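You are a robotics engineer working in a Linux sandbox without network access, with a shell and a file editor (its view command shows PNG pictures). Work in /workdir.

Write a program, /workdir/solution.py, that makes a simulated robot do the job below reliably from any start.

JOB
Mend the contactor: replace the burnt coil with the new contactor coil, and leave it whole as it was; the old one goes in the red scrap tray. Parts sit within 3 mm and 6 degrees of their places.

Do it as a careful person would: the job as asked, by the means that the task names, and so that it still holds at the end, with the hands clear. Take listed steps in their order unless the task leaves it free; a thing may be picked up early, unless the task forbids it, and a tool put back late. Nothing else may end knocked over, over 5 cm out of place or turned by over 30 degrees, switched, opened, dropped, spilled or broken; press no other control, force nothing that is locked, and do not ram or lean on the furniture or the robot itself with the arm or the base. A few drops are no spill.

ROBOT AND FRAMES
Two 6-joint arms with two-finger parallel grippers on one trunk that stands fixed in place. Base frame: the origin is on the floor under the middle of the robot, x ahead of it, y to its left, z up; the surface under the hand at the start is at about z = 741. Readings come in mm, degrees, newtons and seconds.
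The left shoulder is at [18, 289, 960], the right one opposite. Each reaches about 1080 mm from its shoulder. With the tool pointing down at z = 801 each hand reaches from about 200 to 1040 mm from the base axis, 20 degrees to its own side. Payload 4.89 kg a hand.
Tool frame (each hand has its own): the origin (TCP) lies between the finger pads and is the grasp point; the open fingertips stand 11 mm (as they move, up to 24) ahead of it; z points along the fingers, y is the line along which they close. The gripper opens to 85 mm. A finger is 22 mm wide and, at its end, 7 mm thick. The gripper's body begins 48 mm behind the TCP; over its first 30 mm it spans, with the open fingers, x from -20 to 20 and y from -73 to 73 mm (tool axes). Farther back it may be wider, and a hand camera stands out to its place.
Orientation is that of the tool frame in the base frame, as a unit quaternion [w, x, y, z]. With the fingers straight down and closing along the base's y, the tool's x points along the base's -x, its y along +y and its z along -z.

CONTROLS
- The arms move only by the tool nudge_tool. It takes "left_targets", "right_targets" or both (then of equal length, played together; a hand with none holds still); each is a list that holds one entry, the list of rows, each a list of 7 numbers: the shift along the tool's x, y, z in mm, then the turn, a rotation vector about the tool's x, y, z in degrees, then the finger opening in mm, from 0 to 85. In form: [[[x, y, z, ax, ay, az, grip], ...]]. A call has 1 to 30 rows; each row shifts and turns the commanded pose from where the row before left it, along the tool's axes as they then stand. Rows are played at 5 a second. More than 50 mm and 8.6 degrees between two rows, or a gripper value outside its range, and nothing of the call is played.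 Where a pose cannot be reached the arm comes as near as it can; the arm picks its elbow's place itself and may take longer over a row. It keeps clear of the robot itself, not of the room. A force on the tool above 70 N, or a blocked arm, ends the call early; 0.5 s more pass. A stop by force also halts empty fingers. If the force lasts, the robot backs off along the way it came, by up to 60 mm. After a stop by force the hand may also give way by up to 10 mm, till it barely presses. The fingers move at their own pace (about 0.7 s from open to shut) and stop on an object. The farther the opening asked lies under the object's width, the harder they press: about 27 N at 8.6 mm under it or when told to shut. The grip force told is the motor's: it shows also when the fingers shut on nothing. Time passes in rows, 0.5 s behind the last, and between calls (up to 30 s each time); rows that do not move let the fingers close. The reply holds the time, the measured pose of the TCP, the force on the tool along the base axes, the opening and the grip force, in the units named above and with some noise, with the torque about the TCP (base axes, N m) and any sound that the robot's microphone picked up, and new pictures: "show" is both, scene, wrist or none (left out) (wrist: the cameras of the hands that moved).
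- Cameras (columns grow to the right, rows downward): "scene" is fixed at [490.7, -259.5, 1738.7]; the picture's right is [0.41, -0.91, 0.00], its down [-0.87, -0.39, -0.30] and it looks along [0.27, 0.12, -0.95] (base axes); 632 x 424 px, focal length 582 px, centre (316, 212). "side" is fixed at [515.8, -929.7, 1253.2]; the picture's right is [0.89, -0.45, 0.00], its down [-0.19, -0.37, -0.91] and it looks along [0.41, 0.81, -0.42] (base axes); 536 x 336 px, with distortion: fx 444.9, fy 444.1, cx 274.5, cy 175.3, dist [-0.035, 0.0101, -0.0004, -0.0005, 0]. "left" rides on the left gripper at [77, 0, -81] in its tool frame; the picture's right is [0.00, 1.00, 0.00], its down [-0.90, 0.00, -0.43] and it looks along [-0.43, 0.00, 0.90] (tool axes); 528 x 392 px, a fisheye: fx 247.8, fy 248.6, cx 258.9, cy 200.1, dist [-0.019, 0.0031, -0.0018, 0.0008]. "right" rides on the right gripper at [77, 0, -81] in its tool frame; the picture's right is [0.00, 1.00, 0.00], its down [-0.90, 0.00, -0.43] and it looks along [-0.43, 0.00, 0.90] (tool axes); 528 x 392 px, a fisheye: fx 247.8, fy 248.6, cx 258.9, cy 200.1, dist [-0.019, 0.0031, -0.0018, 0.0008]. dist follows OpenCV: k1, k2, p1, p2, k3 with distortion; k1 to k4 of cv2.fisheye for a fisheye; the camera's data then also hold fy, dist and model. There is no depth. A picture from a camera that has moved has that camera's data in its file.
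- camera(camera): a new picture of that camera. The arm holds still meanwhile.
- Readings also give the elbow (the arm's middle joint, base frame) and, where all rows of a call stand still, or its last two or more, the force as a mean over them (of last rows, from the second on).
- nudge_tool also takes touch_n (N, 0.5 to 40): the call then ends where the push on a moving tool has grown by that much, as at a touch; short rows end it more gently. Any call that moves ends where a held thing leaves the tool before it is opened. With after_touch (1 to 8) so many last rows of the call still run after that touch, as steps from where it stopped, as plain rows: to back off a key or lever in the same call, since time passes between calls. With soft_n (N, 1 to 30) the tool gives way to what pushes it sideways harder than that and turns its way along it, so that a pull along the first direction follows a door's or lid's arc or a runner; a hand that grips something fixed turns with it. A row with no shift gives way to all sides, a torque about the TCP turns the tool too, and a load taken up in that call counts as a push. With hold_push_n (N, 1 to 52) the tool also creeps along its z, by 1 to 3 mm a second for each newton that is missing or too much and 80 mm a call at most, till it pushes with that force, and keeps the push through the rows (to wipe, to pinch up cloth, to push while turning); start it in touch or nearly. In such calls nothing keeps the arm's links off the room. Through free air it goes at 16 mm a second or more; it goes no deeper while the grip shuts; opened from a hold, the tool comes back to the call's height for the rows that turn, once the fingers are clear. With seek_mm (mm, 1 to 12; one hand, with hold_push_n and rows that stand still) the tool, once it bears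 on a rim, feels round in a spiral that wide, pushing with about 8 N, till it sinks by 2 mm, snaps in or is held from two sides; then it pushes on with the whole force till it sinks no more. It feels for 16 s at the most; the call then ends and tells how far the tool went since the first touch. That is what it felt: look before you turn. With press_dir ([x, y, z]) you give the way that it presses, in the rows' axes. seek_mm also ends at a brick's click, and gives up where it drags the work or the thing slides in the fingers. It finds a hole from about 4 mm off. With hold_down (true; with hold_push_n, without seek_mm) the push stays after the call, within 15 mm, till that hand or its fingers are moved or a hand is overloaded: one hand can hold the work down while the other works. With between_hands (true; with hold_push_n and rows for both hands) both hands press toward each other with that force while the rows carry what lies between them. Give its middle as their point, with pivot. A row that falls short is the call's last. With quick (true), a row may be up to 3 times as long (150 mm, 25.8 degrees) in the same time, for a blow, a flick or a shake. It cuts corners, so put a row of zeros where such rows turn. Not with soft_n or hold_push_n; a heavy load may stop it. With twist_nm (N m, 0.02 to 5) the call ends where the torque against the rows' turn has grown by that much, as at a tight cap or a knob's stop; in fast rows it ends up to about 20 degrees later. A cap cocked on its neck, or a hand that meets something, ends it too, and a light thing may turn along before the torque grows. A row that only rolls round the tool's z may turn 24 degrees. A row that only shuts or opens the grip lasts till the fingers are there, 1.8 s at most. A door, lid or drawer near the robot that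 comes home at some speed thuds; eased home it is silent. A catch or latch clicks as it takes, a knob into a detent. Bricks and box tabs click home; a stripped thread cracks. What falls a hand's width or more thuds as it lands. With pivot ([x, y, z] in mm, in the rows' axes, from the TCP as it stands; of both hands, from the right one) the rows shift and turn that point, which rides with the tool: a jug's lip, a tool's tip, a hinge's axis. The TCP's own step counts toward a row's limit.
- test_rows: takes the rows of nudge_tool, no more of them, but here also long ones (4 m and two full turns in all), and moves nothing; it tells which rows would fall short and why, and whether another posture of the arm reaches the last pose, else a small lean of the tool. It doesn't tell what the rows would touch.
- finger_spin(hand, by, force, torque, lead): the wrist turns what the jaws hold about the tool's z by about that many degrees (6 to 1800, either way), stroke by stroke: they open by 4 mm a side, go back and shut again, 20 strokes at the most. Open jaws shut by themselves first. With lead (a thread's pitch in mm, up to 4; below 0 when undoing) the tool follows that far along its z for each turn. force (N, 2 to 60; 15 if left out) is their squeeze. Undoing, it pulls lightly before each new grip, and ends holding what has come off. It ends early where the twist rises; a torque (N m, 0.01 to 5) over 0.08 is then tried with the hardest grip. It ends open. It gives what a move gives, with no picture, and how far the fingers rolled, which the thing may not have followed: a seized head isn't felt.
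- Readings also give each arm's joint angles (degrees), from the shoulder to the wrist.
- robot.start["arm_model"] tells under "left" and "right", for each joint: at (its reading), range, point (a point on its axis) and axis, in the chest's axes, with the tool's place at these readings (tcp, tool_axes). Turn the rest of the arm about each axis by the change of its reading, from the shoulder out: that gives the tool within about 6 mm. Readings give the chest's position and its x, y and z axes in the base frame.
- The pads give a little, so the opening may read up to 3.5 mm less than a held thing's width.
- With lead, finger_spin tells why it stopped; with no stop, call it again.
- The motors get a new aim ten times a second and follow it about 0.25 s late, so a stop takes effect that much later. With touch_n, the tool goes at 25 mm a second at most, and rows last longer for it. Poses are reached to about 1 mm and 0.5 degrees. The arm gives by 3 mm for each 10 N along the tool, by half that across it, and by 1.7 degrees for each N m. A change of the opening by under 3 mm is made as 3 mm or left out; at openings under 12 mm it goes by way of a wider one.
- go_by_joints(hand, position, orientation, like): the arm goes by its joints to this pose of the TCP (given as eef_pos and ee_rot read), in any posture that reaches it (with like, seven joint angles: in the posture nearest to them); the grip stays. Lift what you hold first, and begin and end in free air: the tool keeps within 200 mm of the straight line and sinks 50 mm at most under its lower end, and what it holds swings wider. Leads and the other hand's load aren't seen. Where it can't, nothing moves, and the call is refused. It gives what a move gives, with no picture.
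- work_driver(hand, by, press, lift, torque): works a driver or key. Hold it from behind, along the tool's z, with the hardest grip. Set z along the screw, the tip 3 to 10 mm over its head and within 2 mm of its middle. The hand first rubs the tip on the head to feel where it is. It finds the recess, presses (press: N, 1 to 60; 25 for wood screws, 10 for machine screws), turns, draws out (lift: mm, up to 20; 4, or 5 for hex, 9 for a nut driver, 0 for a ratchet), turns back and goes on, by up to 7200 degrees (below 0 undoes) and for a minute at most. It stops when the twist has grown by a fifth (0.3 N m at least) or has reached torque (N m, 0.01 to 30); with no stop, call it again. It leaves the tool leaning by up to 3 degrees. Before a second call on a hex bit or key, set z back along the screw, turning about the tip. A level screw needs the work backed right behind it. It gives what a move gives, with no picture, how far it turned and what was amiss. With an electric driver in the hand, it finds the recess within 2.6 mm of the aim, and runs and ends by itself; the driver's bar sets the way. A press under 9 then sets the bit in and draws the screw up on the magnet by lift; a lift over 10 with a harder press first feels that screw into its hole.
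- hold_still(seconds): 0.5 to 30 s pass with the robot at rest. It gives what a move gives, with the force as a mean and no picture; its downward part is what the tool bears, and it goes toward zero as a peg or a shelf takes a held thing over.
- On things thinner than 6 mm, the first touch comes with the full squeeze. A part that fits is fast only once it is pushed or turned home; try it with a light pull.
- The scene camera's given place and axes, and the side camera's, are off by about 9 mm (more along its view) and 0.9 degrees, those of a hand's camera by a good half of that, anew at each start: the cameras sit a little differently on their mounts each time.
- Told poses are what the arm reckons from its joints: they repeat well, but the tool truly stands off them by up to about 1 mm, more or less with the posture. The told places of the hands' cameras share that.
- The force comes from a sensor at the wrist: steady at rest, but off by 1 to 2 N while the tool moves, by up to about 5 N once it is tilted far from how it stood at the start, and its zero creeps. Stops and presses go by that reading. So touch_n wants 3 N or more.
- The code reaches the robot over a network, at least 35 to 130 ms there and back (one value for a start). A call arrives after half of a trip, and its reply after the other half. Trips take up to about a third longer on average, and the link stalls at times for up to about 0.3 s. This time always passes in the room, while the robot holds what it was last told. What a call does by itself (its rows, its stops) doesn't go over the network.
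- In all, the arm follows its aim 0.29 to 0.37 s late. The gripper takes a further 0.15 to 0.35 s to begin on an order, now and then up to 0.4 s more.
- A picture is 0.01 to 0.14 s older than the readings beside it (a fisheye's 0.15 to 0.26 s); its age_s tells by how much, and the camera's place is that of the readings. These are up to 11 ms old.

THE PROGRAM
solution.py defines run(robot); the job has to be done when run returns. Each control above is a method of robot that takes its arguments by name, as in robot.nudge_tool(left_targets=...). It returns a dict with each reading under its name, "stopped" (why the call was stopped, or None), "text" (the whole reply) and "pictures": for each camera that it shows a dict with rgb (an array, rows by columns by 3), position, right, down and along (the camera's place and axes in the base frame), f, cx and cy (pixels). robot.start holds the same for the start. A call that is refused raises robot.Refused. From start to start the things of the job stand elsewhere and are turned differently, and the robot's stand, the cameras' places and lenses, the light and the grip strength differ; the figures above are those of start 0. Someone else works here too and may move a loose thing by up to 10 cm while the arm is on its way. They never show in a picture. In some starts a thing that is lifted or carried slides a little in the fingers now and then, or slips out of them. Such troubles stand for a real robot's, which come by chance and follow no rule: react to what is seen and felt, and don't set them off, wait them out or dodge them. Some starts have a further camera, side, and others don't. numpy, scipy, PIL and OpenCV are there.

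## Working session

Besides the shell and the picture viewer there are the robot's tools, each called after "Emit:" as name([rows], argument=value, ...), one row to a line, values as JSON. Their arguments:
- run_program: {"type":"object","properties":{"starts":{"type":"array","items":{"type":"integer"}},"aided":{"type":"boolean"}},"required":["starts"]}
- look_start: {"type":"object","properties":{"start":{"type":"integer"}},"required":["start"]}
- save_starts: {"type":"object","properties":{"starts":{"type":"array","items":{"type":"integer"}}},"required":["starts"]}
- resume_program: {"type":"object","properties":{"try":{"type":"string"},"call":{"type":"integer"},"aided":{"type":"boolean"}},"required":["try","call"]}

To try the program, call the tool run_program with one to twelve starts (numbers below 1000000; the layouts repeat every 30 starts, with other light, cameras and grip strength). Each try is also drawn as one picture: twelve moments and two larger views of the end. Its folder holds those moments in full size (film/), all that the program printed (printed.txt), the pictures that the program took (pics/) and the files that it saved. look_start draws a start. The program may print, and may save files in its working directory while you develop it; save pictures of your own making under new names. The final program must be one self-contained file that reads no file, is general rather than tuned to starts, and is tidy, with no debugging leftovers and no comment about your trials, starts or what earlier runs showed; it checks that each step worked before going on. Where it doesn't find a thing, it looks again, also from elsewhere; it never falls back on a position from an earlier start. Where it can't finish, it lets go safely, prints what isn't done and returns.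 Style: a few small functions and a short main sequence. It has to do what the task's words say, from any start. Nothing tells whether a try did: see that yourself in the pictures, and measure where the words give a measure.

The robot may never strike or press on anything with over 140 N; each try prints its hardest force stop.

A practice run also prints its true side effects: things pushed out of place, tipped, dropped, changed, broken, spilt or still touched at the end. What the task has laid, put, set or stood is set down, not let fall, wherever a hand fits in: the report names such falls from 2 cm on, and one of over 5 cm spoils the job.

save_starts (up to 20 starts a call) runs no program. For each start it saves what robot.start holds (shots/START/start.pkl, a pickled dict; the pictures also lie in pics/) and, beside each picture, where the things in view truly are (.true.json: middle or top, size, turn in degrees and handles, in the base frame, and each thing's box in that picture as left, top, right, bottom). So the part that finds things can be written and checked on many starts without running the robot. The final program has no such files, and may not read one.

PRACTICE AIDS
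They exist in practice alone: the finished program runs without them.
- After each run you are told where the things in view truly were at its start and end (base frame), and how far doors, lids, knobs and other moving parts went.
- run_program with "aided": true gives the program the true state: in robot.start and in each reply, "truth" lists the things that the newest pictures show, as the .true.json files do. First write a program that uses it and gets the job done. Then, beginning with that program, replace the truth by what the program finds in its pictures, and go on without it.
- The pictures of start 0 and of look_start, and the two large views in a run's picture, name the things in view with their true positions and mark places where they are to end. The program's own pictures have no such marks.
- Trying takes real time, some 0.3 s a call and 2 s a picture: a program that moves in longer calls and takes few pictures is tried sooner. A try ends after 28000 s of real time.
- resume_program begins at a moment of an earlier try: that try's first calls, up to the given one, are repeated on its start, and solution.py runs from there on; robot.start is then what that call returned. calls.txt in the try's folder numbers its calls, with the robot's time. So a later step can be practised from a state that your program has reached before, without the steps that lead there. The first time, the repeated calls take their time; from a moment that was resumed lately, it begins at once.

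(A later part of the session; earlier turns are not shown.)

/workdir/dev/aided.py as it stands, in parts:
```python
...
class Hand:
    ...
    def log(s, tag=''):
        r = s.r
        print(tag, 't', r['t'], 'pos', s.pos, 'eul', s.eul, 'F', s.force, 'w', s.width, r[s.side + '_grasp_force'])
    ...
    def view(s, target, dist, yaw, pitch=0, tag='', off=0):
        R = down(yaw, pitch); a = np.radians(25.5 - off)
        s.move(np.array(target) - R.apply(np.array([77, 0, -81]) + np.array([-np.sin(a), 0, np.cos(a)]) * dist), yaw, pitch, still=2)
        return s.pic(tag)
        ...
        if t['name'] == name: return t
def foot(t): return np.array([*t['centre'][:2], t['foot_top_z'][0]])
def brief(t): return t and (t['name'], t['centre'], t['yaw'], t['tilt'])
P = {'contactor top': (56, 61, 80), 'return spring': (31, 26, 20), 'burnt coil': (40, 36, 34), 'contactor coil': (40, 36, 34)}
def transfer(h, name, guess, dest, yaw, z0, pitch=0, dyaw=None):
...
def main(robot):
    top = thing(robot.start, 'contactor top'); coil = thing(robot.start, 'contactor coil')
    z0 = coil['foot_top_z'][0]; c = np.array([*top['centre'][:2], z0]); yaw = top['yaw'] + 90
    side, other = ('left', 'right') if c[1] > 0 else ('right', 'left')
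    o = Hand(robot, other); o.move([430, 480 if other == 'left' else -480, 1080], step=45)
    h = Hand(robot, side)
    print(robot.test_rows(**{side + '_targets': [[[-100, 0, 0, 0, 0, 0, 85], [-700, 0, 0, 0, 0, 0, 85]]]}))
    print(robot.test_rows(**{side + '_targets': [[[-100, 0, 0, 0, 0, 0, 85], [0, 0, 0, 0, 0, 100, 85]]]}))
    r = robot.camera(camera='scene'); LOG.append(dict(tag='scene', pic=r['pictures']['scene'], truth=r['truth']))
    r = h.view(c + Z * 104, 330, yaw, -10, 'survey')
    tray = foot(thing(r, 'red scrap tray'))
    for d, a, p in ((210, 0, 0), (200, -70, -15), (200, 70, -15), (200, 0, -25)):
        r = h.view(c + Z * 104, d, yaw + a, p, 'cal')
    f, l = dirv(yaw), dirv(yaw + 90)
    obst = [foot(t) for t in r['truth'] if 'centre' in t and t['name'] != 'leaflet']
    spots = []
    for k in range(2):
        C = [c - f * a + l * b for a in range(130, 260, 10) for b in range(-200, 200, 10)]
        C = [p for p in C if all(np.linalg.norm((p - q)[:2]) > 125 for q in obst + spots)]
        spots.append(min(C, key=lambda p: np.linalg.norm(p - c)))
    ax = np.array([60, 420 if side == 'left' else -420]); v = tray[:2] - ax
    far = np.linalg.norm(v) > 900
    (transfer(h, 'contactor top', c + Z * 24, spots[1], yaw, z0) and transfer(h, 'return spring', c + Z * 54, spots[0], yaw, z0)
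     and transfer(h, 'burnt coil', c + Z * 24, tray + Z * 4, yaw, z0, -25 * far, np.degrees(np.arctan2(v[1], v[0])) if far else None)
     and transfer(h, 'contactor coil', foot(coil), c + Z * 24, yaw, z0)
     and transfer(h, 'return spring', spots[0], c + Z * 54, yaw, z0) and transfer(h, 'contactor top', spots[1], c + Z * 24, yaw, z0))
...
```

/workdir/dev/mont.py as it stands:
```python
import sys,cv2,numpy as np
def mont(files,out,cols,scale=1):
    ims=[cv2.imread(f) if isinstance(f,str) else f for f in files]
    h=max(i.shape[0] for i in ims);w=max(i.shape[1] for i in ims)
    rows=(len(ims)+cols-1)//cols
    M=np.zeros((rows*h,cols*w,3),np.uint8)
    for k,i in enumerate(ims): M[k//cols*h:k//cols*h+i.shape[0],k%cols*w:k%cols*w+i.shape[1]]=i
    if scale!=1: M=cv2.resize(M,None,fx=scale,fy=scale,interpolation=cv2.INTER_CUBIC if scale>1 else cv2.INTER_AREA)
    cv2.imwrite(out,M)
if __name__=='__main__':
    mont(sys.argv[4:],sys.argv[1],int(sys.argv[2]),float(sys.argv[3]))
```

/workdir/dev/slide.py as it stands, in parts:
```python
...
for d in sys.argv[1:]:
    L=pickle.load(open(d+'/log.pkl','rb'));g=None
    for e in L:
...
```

View /workdir/dev/c.png

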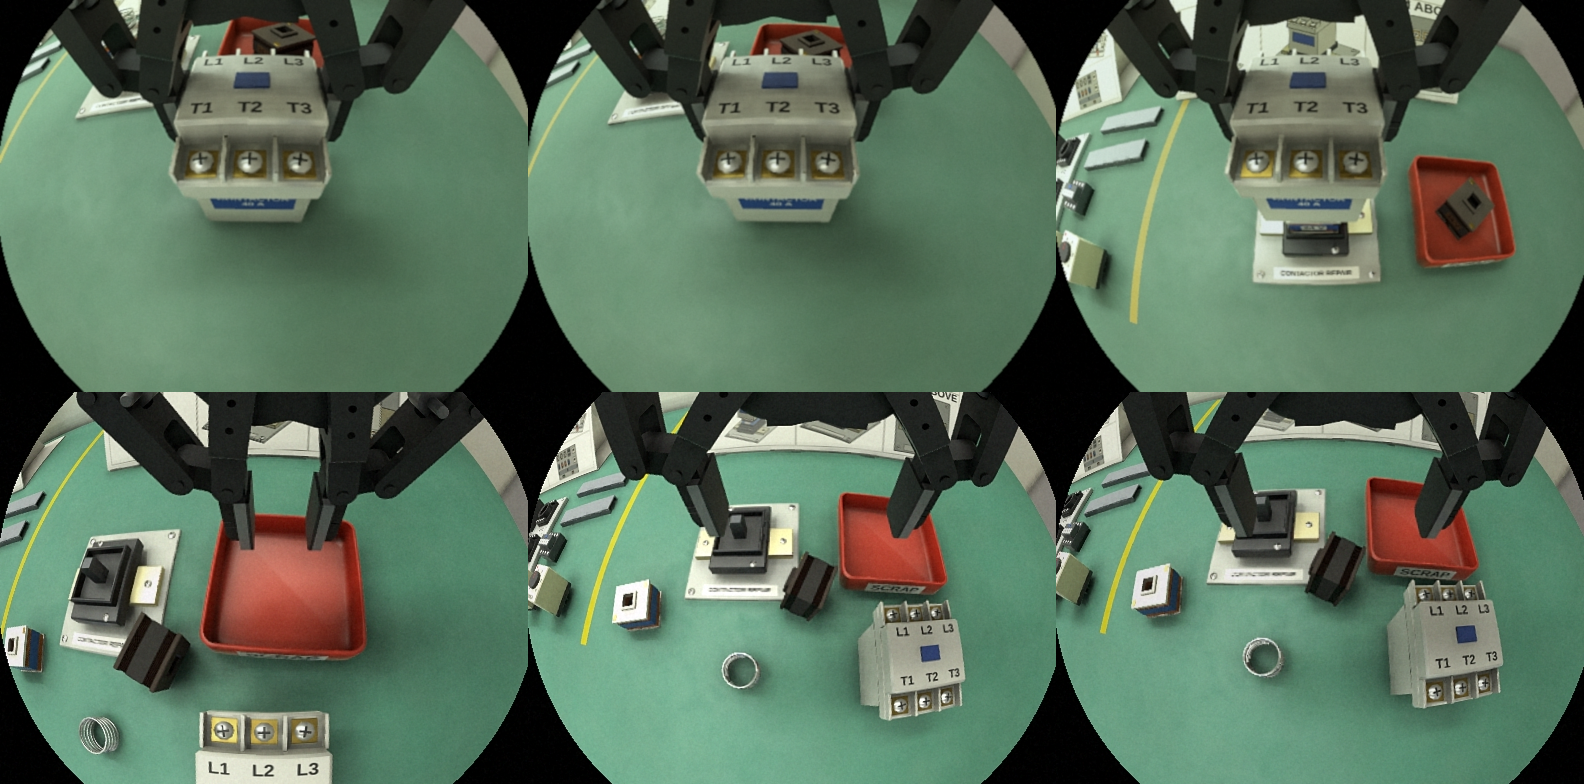

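```bash
cd /workdir; cat > dev/ortho.py <<'E'
import json,cv2,numpy as np,sys
sys.path.insert(0,'dev')
from mont import mont
def load(f):
    d=json.load(open(f[:-4]+'.json')); d['rgb']=cv2.imread(f)[...,::-1].copy(); return d
def proj(d,P):
    q=(P-np.array(d['position']))@np.array([d['right'],d['down'],d['along']]).T
    r=np.hypot(q[...,0],q[...,1])+1e-9;th=np.arctan2(r,q[...,2]);k=d['dist']
    t=th*(1+k[0]*th**2+k[1]*th**4+k[2]*th**6+k[3]*th**8)/r
    return np.stack([d['f']*t*q[...,0]+d['cx'],d['fy']*t*q[...,1]+d['cy']],-1)
def ortho(d,o,u,v,half,size=640,grid=10):
    g=(np.arange(size)-size/2+.5)*2*half/size
    P=np.array(o)+g[None,:,None]*np.array(u)-g[:,None,None]*np.array(v)
    m=proj(d,P).astype(np.float32)
    im=cv2.remap(d['rgb'][...,::-1].copy(),m[...,0],m[...,1],cv2.INTER_CUBIC)
    im=(255*(im/255.)**0.75).astype(np.uint8)
    for a in range(-int(half//grid)*grid,int(half)+1,grid):
        x=int(round(size/2+a*size/2/half))
        cv2.putText(im,str(a),(x-10,12),0,.4,(0,0,255));cv2.putText(im,str(-a),(0,x+4),0,.4,(0,0,255))
        for b in range(-int(half//grid)*grid,int(half)+1,grid):
            cv2.circle(im,(x,int(round(size/2+b*size/2/half))),1,(0,0,255),-1)
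    return im
if __name__=='__main__':
    a=np.radians(11);f=np.array([np.cos(a),np.sin(a),0]);l=np.array([-f[1],f[0],0]);Z=np.array([0,0,1.]);c=np.array([740,-329,743.])
    A='runs/003_start1/pics/%03d_right.png';B='runs/005_start1/pics/%03d_right.png'
    mont([ortho(load(A%7),c+Z*102,-l,f,50),ortho(load(A%16),c-l*28+Z*50,f,Z,60),ortho(load(A%11),c-f*29+Z*50,-l,Z,60),
      ortho(load(B%104),c+Z*3,-l,f,70),ortho(load(B%104),c+Z*24,-l,f,50),ortho(load(B%111),c-l*26+Z*20,f,Z,50)],'dev/c.png',3)
E
python3 dev/ortho.py
```

```text
(no output)
```

View /workdir/dev/c.png

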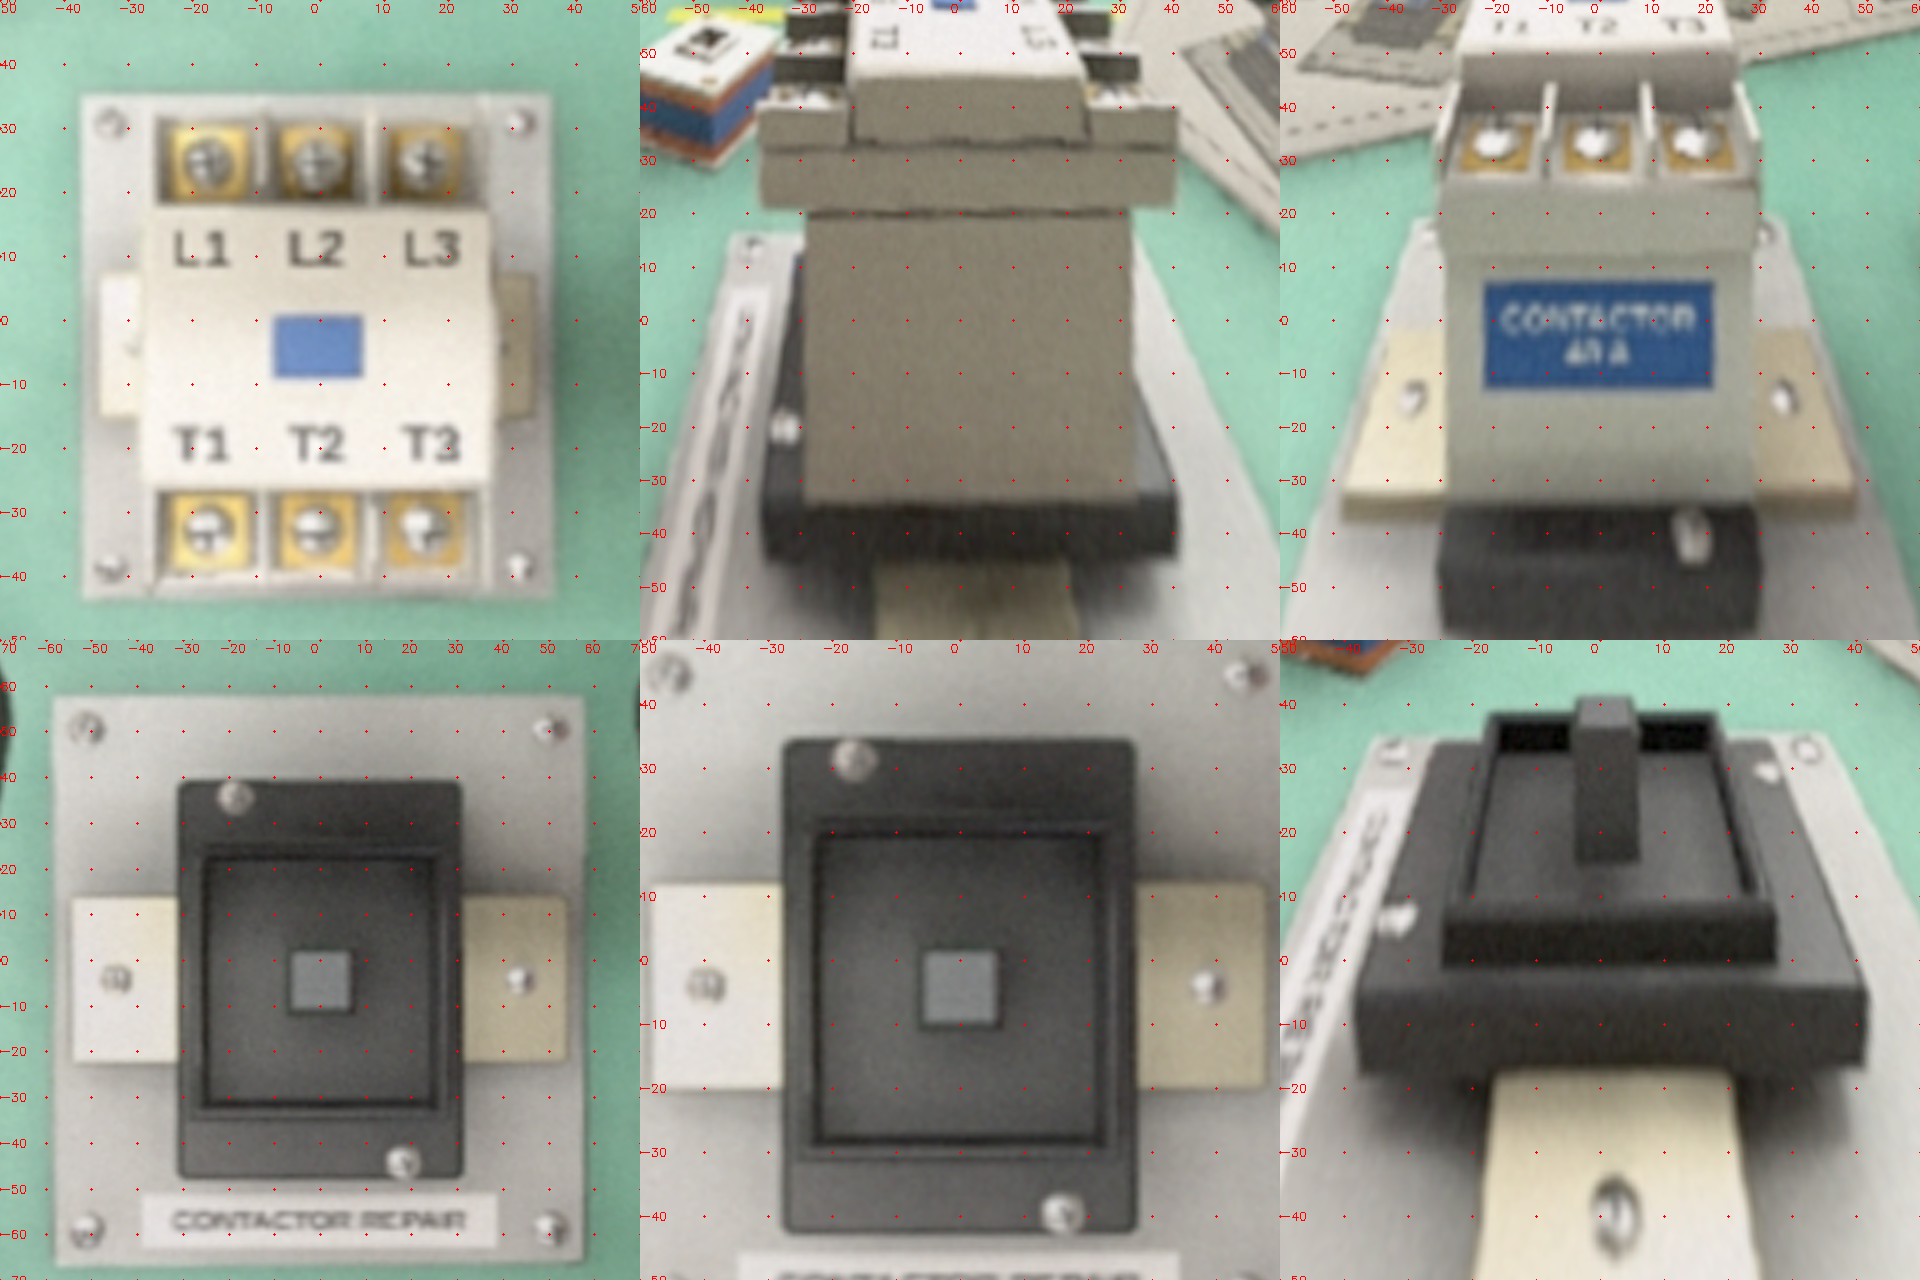

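```bash
cd /workdir; cat > dev/v0.py <<'E'
import numpy as np, cv2, json, sys, itertools
from scipy.spatial.transform import Rotation as Rot
from scipy.optimize import least_squares
sys.path.insert(0,'dev')
from mont import mont
from ortho import load
np.set_printoptions(suppress=True, precision=2, linewidth=170)
def pose(p=(0,0,0), yaw=0., pitch=0., roll=0.):
    T=np.eye(4); T[:3,:3]=Rot.from_euler('ZYX',[yaw,pitch,roll],degrees=True).as_matrix(); T[:3,3]=p; return T
def twist(v):
    T=np.eye(4); T[:3,:3]=Rot.from_rotvec(v[3:],degrees=True).as_matrix(); T[:3,3]=v[:3]; return T
def apply(T,P): return P@T[:3,:3].T+T[:3,3]
inv=np.linalg.inv
class View:
    def __init__(s,d):
        s.d=d; s.told=np.eye(4); s.told[:3]=np.array([d['right'],d['down'],d['along'],d['position']]).T
        s.img=cv2.GaussianBlur(np.sqrt(d['rgb'].astype(np.float32)+4),(0,0),0.7)
    def project(s,q):
        d=s.d; r=np.hypot(q[...,0],q[...,1])+1e-9; th=np.arctan2(r,q[...,2])
        t=th*np.polyval([*d['dist'][::-1],1],th**2)/r
        return q[...,:2]*t[...,None]*[d['f'],d['fy']]+[d['cx'],d['cy']]
def edges(boxes,ref=None):
    P,D=[],[]
    for b,rb in zip(boxes,boxes if ref is None else ref):
        size=rb[1]-rb[0]
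        for a in range(3):
            if size[a]<4: continue
            u,v=(a+1)%3,(a+2)%3; n=int(size[a]/3)
            ends=lambda k:(0,1) if size[k]>1.6 else ((1,) if rb[1][k]>0 else (0,))
            for i in ends(u):
                for j in ends(v):
                    p=np.zeros((n,3)); p[:,a]=b[0][a]+(b[1][a]-b[0][a])*(np.arange(n)+1)/(n+1); p[:,u]=b[i][u]; p[:,v]=b[j][v]
                    P.append(p); D.append(np.tile(np.eye(3)[a],(n,1)))
    return np.vstack(P),np.vstack(D)
def hidden(P,eye,boxes):
    d=(eye-P)[:,None]+1e-9
    s=np.minimum(.25,(boxes[:,1]-boxes[:,0])/2.1)
    a=(boxes[:,0]+s-P[:,None])/d; b=(boxes[:,1]-s-P[:,None])/d
    return (np.maximum(np.minimum(a,b).max(-1),0)<np.maximum(a,b).min(-1)).any(1)
def match(view,T,P,D,reach):
    uv=view.project(apply(T,P)); t=view.project(apply(T,P+D))-uv; t/=np.linalg.norm(t,axis=1,keepdims=True)+1e-9; n=t[:,::-1]*[1,-1]
    s=np.arange(-reach-1,reach+1.01,.5)
    prof=sum(cv2.remap(view.img,(uv[:,None]+k*t[:,None]+s[:,None]*n[:,None]).astype(np.float32),None,cv2.INTER_CUBIC) for k in(-1,0,1))/3
    g=np.linalg.norm(prof[:,2:]-prof[:,:-2],axis=2); a,b,c=g[:,:-2],g[:,1:-1],g[:,2:]; s=s[2:-2]
    sc=np.where((b>a)&(b>=c),np.sqrt(b)*np.exp(-(s/reach)**2),0); k=sc.argmax(1); i=np.arange(len(P))
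    off=s[k]+.25*(a-c)[i,k]/((a+c-2*b)[i,k]-1e-9)
    w=np.clip((b[i,k]-.25)/.8,0,1)*(sc[i,k]>0)
    return uv+np.where(w>0,off,0)[:,None]*n,n,w
def overlay(view,T,P,w=None,size=450,half=None):
    uv=view.project(apply(T,P)); c=(uv.max(0)+uv.min(0))/2; h=half or np.ptp(uv,axis=0).max()/2+8; s=2*h/size
    im=cv2.warpAffine(view.d['rgb'][...,::-1].copy(),np.array([[-s,0,c[0]+h],[0,-s,c[1]+h]]),(size,size),flags=cv2.INTER_CUBIC|cv2.WARP_INVERSE_MAP)
    im=(255*(im/255.)**0.75).astype(np.uint8)
    for k,p in enumerate((c+h-uv)/s): cv2.circle(im,(int(p[0]*16),int(p[1]*16)),20,(0,0,255) if w is None or w[k]>.3 else (255,255,0),-1,cv2.LINE_AA,4)
    return im
E
cat > dev/dims.py <<'E'
from v0 import *
def B(x,y,z0,z1,cx=0,cy=0): return [[cx-x,cy-y,z0],[cx+x,cy+y,z1]]
D0=dict(px=60,py=56,pz=3,rx=17.5,ry=50,rz=10.5,bx=38,by=27,bz=24,wx=26,wy=24,wz=32,cx=5.5,cz=48,
 sx=30,sz=52,dx=39,dz=64,kx=22.5,kz=78,ribz=72,ux=5,uy=7,tx=31,ty=18,th=6.5,tw=6.5,tz=65,ly=21,l0=22,l1=42,W=28,
 fx=22,fy=20,f0=2.5,f1=27.5,f2=30,nx=20.5,ny=18.5,b0=8,b1=22,col=9,colz=34,hole=6.5,ax=18,ay=15,ah=2,aw=3,my=10,m0=10,m1=20)
def base(d): return [B(d['px'],d['py'],0,d['pz']),B(d['rx'],d['ry'],d['pz'],d['rz']),B(d['bx'],d['by'],d['rz'],d['bz']),B(d['wx'],d['wy'],d['bz'],d['wz']),B(d['cx'],d['cx'],d['bz'],d['cz'])]
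def top(d): return [B(d['sx'],d['W'],0,d['sz']),B(d['dx'],d['W'],d['sz'],d['dz']),B(d['kx'],d['W'],d['dz'],d['kz']),B(d['ux'],d['uy'],d['kz'],d['kz']+1.5),B(.1,d['ly'],d['l0'],d['l1'],-d['sx'])]+[B(d['th'],d['tw'],d['tz']-1,d['tz'],i*d['tx'],j*d['ty']) for i in(-1,1) for j in(-1,0,1)]+[B(d['dx'],.75,d['dz'],d['ribz'],0,j*(d['W']-.75)) for j in (-1,1)]
def coil(d): return [B(d['fx'],d['fy'],0,d['f0']),B(d['fx'],d['fy'],d['f1'],d['f2']),B(d['nx'],d['ny'],d['f0'],d['f1']),B(d['nx']+.2,d['ny']+.2,d['b0'],d['b1']),B(d['col'],d['col'],d['f2'],d['colz']),B(d['hole'],d['hole'],d['colz']-.1,d['colz']),B(.1,d['my'],d['m0'],d['m1'],-d['nx']-.3)]+[B(d['ah'],d['aw'],d['f2'],d['f2']+.4,i*d['ax'],i*d['ay']) for i in(-1,1)]
def whole(d): return list(np.array(top(d))+[0,0,d['bz']])+base(d)
A='runs/003_start1/pics/%03d_right.png';Bf='runs/005_start1/pics/%03d_right.png';C='runs/006_start1/pics/%03d_right.png'
obs=[(View(load(A%i)),whole,0) for i in(2,4,7,9,11,14,16,19)]+[(View(load(Bf%i)),base,0) for i in(99,102,104,106,109,111)]+[(View(load(A%i)),coil,1) for i in(33,40,47,11)]+[(View(load(C%117)),coil,1),(View(load(C%121)),coil,2)]
K=list(D0)
x=np.array([-.5,4.5,-2,0,0,0, 740,-329,743,11, 637,-233,743,-103, 637,-233,743,-103]+[D0[k] for k in K]+[0]*(3*len(obs)),float); x0=x.copy()
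def geo(x):
    d=dict(zip(K,x[18:]));M={m:(np.array(m(d),float),)+edges(np.array(m(d),float),np.array(m(D0),float)) for m in(whole,base,coil)}
    out=[]
    for n,(v,m,k) in enumerate(obs):
        q=x[6+4*k:10+4*k]; e=x[18+len(K)+3*n:][:3]
        out.append((inv(v.told@twist(x[:6]))@pose(np.array([q[0],q[1],x[8]])+e,q[3]),)+M[m])
    return out
for it,reach in enumerate((9,7,5,4,3,3,2.5,2,2,2)):
    MM=[]
    for (v,m,k),(T,b,P,D) in zip(obs,geo(x)):
        vis=~hidden(P,inv(T)[:3,3],b); MM.append((vis,)+match(v,T,P[vis],D[vis],reach))
    def res(x):
        return np.concatenate([w*((v.project(apply(T,P[vis]))-uv)*n).sum(1) for (v,m,k),(T,b,P,D),(vis,uv,n,w) in zip(obs,geo(x),MM)])
    pw=np.r_[[.01]*18,[30 if it<3 else .3]*len(K),[30 if it<3 else 3]*(3*len(obs))]
    r=res(x);J=np.array([(res(x+e*.01)-r)/.01 for e in np.eye(len(x))]).T;dx=0*x
    for j in range(8):
        W=1/(1+((r+J@dx)/(reach/5))**2)
        dx=-np.linalg.solve(J.T@(W[:,None]*J)+np.diag(pw**2),J.T@(W*r)+pw**2*(x-x0))
    x+=dx; print(reach,np.median(np.abs(r[r!=0])),x[:14])
print({k:round(float(v),1) for k,v in zip(K,x[18:])}); print(x[18+len(K):].reshape(-1,3).std(0))
G=geo(x)
mont([overlay(obs[i][0],G[i][0],G[i][2][MM[i][0]],MM[i][3]) for i in(1,4,5,6,10,12,14,19)],'dev/c.png',4)
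E
python3 dev/dims.py
```

```text
9 1.579181645867206 [   0.33    4.71    2.48   -0.05   -0.03    0.26  740.92 -328.12  743.16   11.03  637.92 -232.14  743.   -102.95]
7 0.7898589361896724 [   0.18    5.04    2.65   -0.12    0.06    0.28  741.06 -328.    743.8    10.96  638.05 -231.95  743.   -102.99]
5 0.6484710761185337 [   0.14    5.27    2.65   -0.12    0.07    0.3   741.12 -327.99  744.12   10.87  638.04 -231.9   743.   -103.03]
4 0.6208592788565007 [   0.44    5.14    1.48   -0.15   -0.06    0.46  741.13 -328.07  746.47   10.69  637.86 -232.    743.   -103.35]
3 0.2804685375385156 [   0.48    5.15    1.52   -0.12   -0.06    0.43  741.08 -328.11  746.73   10.74  637.87 -231.96  743.   -103.39]
3 0.25549106771475094 [   0.47    5.14    1.52   -0.12   -0.06    0.43  741.09 -328.13  746.77   10.74  637.87 -231.96  743.   -103.39]
2.5 0.25033448585407464 [   0.46    5.16    1.52   -0.11   -0.06    0.41  741.1  -328.13  746.8    10.76  637.87 -231.95  743.   -103.36]
2 0.23636245218887197 [   0.45    5.2     1.49   -0.11   -0.06    0.4   741.12 -328.13  746.84   10.77  637.86 -231.94  743.   -103.34]
2 0.23176550818935465 [   0.45    5.2     1.5    -0.11   -0.05    0.4   741.12 -328.13  746.85   10.77  637.86 -231.94  743.   -103.33]
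2 0.22910542754027252 [   0.45    5.21    1.48   -0.11   -0.06    0.4   741.12 -328.13  746.85   10.77  637.87 -231.93  743.   -103.34]
{'px': 61.4, 'py': 57.4, 'pz': 0.0, 'rx': 17.0, 'ry': 51.3, 'rz': 7.3, 'bx': 38.0, 'by': 27.3, 'bz': 20.9, 'wx': 25.9, 'wy': 26.2, 'wz': 28.1, 'cx': 5.8, 'cz': 45.2, 'sx': 30.3, 'sz': 52.5, 'dx': 39.1, 'dz': 65.1, 'kx': 22.1, 'kz': 77.1, 'ribz': 70.8, 'ux': 5.0, 'uy': 6.9, 'tx': 30.6, 'ty': 18.0, 'th': 6.5, 'tw': 6.0, 'tz': 64.9, 'ly': 20.7, 'l0': 20.7, 'l1': 39.9, 'W': 27.8, 'fx': 22.2, 'fy': 20.2, 'f0': 0.2, 'f1': 24.0, 'f2': 27.0, 'nx': 20.9, 'ny': 18.8, 'b0': 6.1, 'b1': 18.7, 'col': 9.0, 'colz': 31.0, 'hole': 6.3, 'ax': 18.3, 'ay': 14.9, 'ah': 1.8, 'aw': 2.8, 'my': 10.2, 'm0': 6.9, 'm1': 16.9}
[0.12 0.17 0.16]
```

View /workdir/dev/c.png

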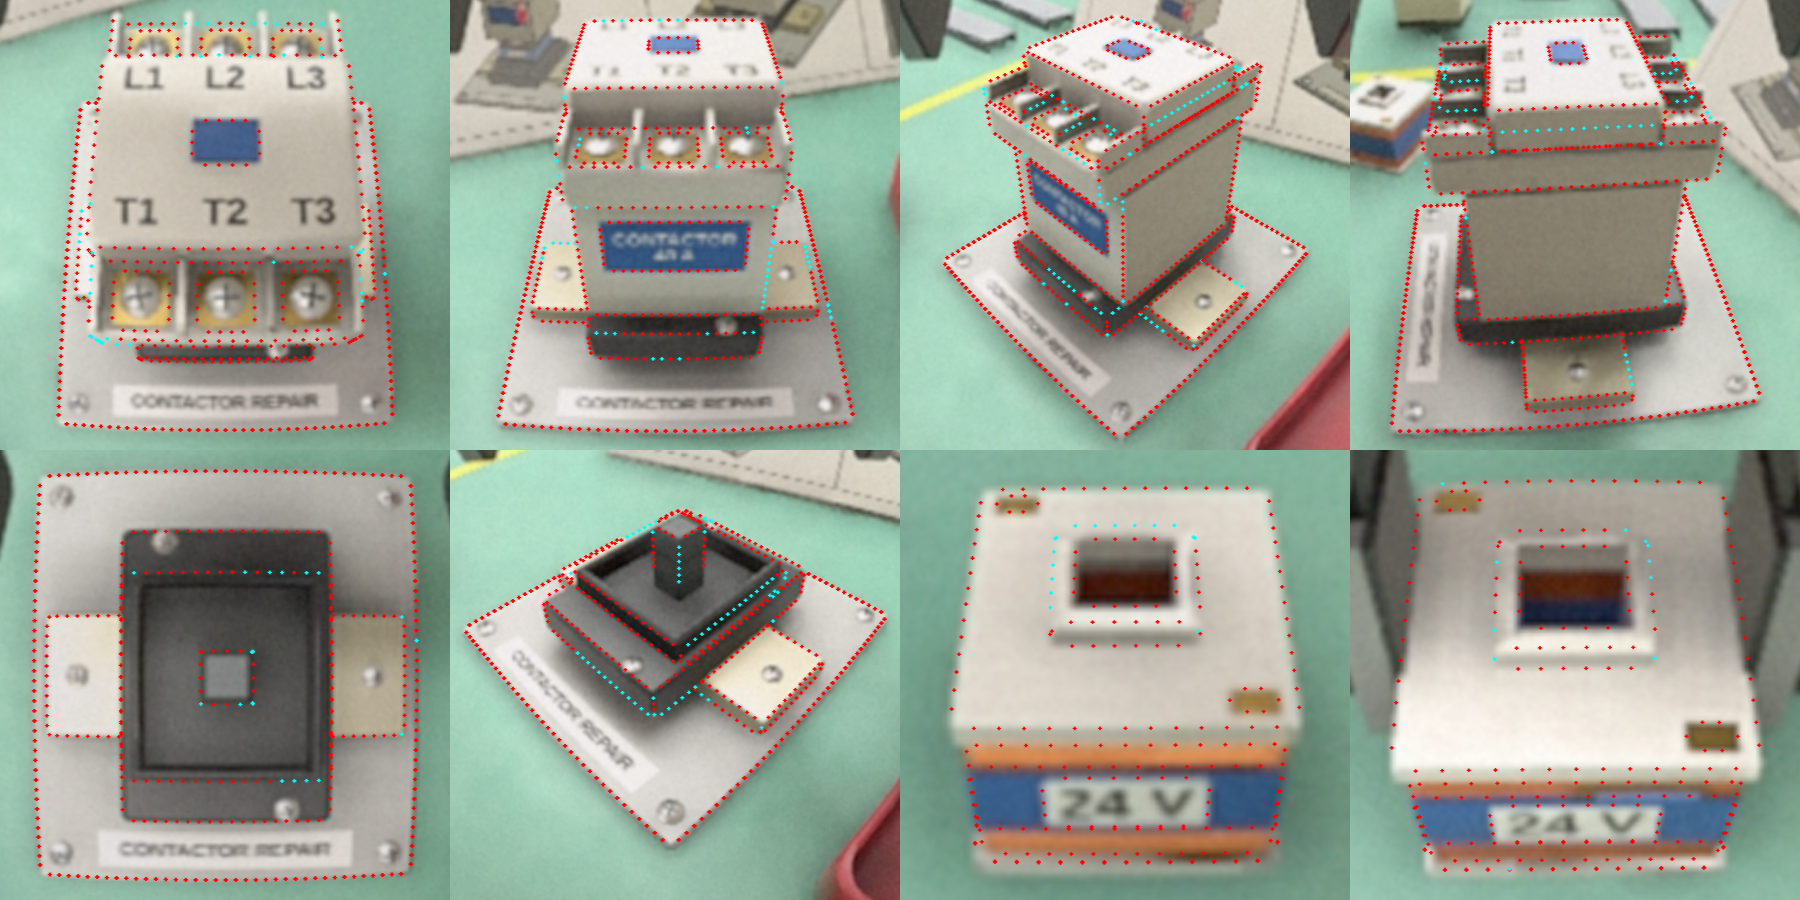

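```bash
cd /workdir; cat > dev/v1.py <<'E'
from v0 import *
import pickle,glob
def box(c,x,y,z0,z1,cx=0,cy=0): return c,[[cx-x,cy-y,z0],[cx+x,cy+y,z1]]
BASE=[box('plate',61.4,57.4,2,3),box('rail',17,51.3,3,10.5),box('black',38,27.3,10.5,24.2),box('black',26,24.5,24.2,31.3),box('black',5.6,5.6,24.2,48.4)]
TOP=[box('case',30.2,27.9,0,52.5),box('case',39,27.9,52.5,65),box('case',22,27.9,65,77),box('blue',5,7,77,78.5),box('blue',.2,20.7,20.7,40,-30.3)]+[box('brass',6.5,6,64.8,65.3,30.6*i,18*j) for i in(-1,1) for j in(-1,0,1)]+[box('case',8.5,.75,65,71,30.5*i,27.1*j) for i in(-1,1) for j in(-1,1)]
COIL=[box('white',22,20,0,3),box('white',22,20,27,30),box('copper',20.7,18.7,3,27),box('blue',21,19,9,21.5),box('white',9,9,30,34),box('hole',6.3,6.3,34,34.2),box('white',.2,10.2,10,20,-21.1)]+[box('brass',1.8,2.8,30,30.4,18.3*i,15*i) for i in(-1,1)]
OLD=[('burnt',b) if c!='brass' else (c,b) for c,b in COIL]
TRAY=[box('red',52,52,0,4)]
WHOLE=BASE+[(c,np.array(b)+[0,0,24.2]) for c,b in TOP]
def arr(m): return np.array([b for c,b in m],float)
def surf(m,step=3):
    P,N,C=[],[],[]
    for c,b in m:
        b=np.array(b,float)
        for a in range(3):
            for s in(0,1):
                g=[[b[s][k]] if k==a else b[0][k]+(b[1][k]-b[0][k])*(np.arange(n)+.5)/max(n,1) for k,n in enumerate(np.round((b[1]-b[0])/step).astype(int))]
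                p=np.array(list(itertools.product(*g))).reshape(-1,3);P.append(p);N+=[np.eye(3)[a]*(2*s-1)]*len(p);C+=[c]*len(p)
    return np.vstack(P),np.array(N),np.array(C)
def tpose(t,dz=0): return pose([*t['centre'][:2],t['foot_top_z'][0]+dz],t['yaw']+90)
def calib(L):
    V=[View(e['pic']) for e in L if e['tag'] in('cal','survey')]
    t=[t for t in L[2]['truth'] if t['name']=='contactor top'][0];T0=tpose(t,-24.2);b=arr(WHOLE);P,D=edges(b);x=np.zeros(10)
    geo=lambda x:[inv(v.told@twist(x[:6]))@T0@pose(x[6:9],x[9]) for v in V]
    for reach in(12,12,9,9,7,5,4,3,2,2):
        MM=[]
        for v,T in zip(V,geo(x)):
            vis=~hidden(P,inv(T)[:3,3],b); MM.append((vis,)+match(v,T,P[vis],D[vis],reach))
        res=lambda x:np.concatenate([w*((v.project(apply(T,P[vis]))-uv)*n).sum(1) for v,T,(vis,uv,n,w) in zip(V,geo(x),MM)]+[x*.03])
        x=least_squares(res,x,loss='cauchy',f_scale=reach/5).x
    r=res(x);print(x,np.median(np.abs(r[r!=0])))
    return twist(x[:6]),T0@pose(x[6:9],x[9]),x[6:9]
if __name__=='__main__':
    S={};crops=[]
    for d in sorted(glob.glob('runs/008*')):
        L=pickle.load(open(d+'/log.pkl','rb'));X,TB,off=calib(L)
        im=L[1]['pic']['rgb'].reshape(-1,3).astype(float);mn=im.min(1);ok=(im.max(1)<250);wb=im[ok&(mn>np.percentile(mn[ok],95))].mean(0);wb/=wb.mean();print('  wb',wb)
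        for e in L[1:]:
            v=View(e['pic']);Ci=inv(v.told@X);rgb=e['pic']['rgb']/wb
            lg=np.log(rgb+8).astype(np.float32);F=np.stack([lg.mean(2),lg[...,0]-lg[...,1],lg[...,2]-lg[...,1]],-1)
            gr=(F[...,1]<-.2)&(F[...,2]<.05)&(F[...,0]>3.8);F[...,0]-=np.median(F[gr][:,0]);S.setdefault('green',[]).append(F[gr][::300])
            obj=[(BASE[:1],TB)] if 0 else []
            for t in e['truth']:
                m={'contactor top':TOP,'contactor coil':COIL,'burnt coil':OLD}.get(t['name'])
                if m and t['tilt']<2 and t['name'] in e['tag'] and e['tag'].split()[0] in('look','near','lifted','over'): obj.append((m,pose(off)@tpose(t)))
                if t['name']=='red scrap tray' and e['tag']=='survey': obj.append((TRAY,tpose(t)))
                if t['name']=='return spring' and t['name'] in e['tag'] and e['tag'].split()[0] in('near','lifted','over','placed') and d[-1] in '0568':
                    a=np.linspace(0,6.283,24,endpoint=False);P=np.vstack([np.c_[14.5*np.cos(a),14.5*np.sin(a),0*a+z] for z in(1,19)])
                    crops.append(overlay(v,Ci@pose(off)@tpose(t),P[::3],size=230))
            if e['tag']=='cal': obj.append((WHOLE,TB))
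            for m,T in obj:
                P,N,C=surf(m);T=Ci@T;vis=~hidden(P,inv(T)[:3,3],arr(m))&(((inv(T)[:3,3]-P)*N).sum(1)>25)
                uv=v.project(apply(T,P[vis])).round().astype(int).clip(0,[527,391]);f=F[uv[:,1],uv[:,0]]
                for c in set(C[vis]): S.setdefault(str(c),[]).append(f[C[vis]==c])
    for c in S:
        a=np.vstack(S[c]);print('%-7s'%c,*np.percentile(a,[5,25,50,75,95],axis=0).T)
    mont(crops,'dev/c.png',8)
E
python3 dev/v1.py
```

```text
[ 3.01  3.46 -9.72  0.03  0.43  0.31  1.   -0.35  0.86 -0.3 ] 0.2924818383677978
  wb [1.   1.04 0.96]
[-6.49 -4.33 -1.26 -0.59 -0.31 -0.16  0.13  0.43  0.38  0.99] 0.29751947615277347
  wb [0.99 1.04 0.97]
[-5.07  2.09 -0.13 -0.33 -0.16 -0.17 -0.52  0.99 -0.08  0.07] 0.26380262929103093
  wb [0.98 1.02 1.  ]
[-2.   -2.87 -5.04 -0.16  0.15  0.18 -0.46 -0.24 -0.82  0.25] 0.3169919689644072
  wb [1.08 0.98 0.94]
[-3.72  0.05 -9.79  0.35  0.57  0.54 -0.77  1.52  0.36  0.1 ] 0.290471819937685
  wb [1.02 1.03 0.95]
[ 4.32  3.23 -1.36 -0.29  0.46 -0.3   0.27 -0.06  0.7   0.66] 0.2670532358184686
  wb [1.01 0.98 1.01]
[ 3.09  1.07 -0.67 -0.29 -0.33 -0.11 -0.39  0.08 -0.78  0.33] 0.29452943174053364
  wb [1.08 1.02 0.9 ]
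[ 5.08 -0.92 -6.69 -0.35  0.19 -0.13 -0.69  0.19  0.11 -0.06] 0.29363776915700823
  wb [1.02 1.02 0.96]
green   [-0.35 -0.12  0.    0.13  0.23] [-0.39 -0.3  -0.27 -0.24 -0.21] [-0.23 -0.14 -0.11 -0.05 -0.  ]
red     [-0.79 -0.5  -0.36 -0.25 -0.13] [0.3  0.75 0.84 0.94 1.07] [-0.26 -0.16 -0.01  0.09  0.15]
case    [-0.58 -0.15  0.14  0.43  0.67] [-0.09 -0.03 -0.    0.01  0.04] [-0.12 -0.07 -0.04 -0.01  0.05]
black   [-1.43 -1.06 -0.82 -0.53 -0.11] [-0.08 -0.04 -0.01  0.01  0.06] [-0.23 -0.09 -0.04 -0.01  0.04]
rail    [-0.43  0.13  0.37  0.53  0.64] [-0.03 -0.    0.02  0.03  0.05] [-0.26 -0.2  -0.13 -0.07  0.05]
brass   [-1.   -0.25  0.11  0.4   0.61] [-0.01  0.01  0.04  0.12  0.2 ] [-0.71 -0.37 -0.19 -0.04  0.02]
blue    [-1.01 -0.73 -0.51 -0.12  0.23] [-0.55 -0.39 -0.24 -0.14 -0.05] [-0.    0.25  0.38  0.47  0.58]
plate   [-0.32  0.07  0.29  0.45  0.59] [-0.04 -0.02 -0.01  0.    0.02] [-0.06 -0.03 -0.01  0.01  0.04]
burnt   [-2.2  -1.4  -1.01 -0.66 -0.4 ] [-0.03  0.05  0.09  0.11  0.21] [-0.34 -0.16 -0.09 -0.06  0.  ]
white   [-0.63 -0.1   0.28  0.56  0.71] [-0.08 -0.01  0.    0.02  0.11] [-0.16 -0.05 -0.02  0.    0.05]
hole    [-2.08 -1.62 -1.28 -0.9  -0.47] [-0.12  0.03  0.14  0.43  0.75] [-0.75 -0.31 -0.11 -0.    0.27]
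copper  [-1.18 -0.85 -0.57 -0.3   0.15] [-0.11  0.01  0.2   0.4   0.54] [-0.54 -0.33 -0.1   0.    0.18]
```

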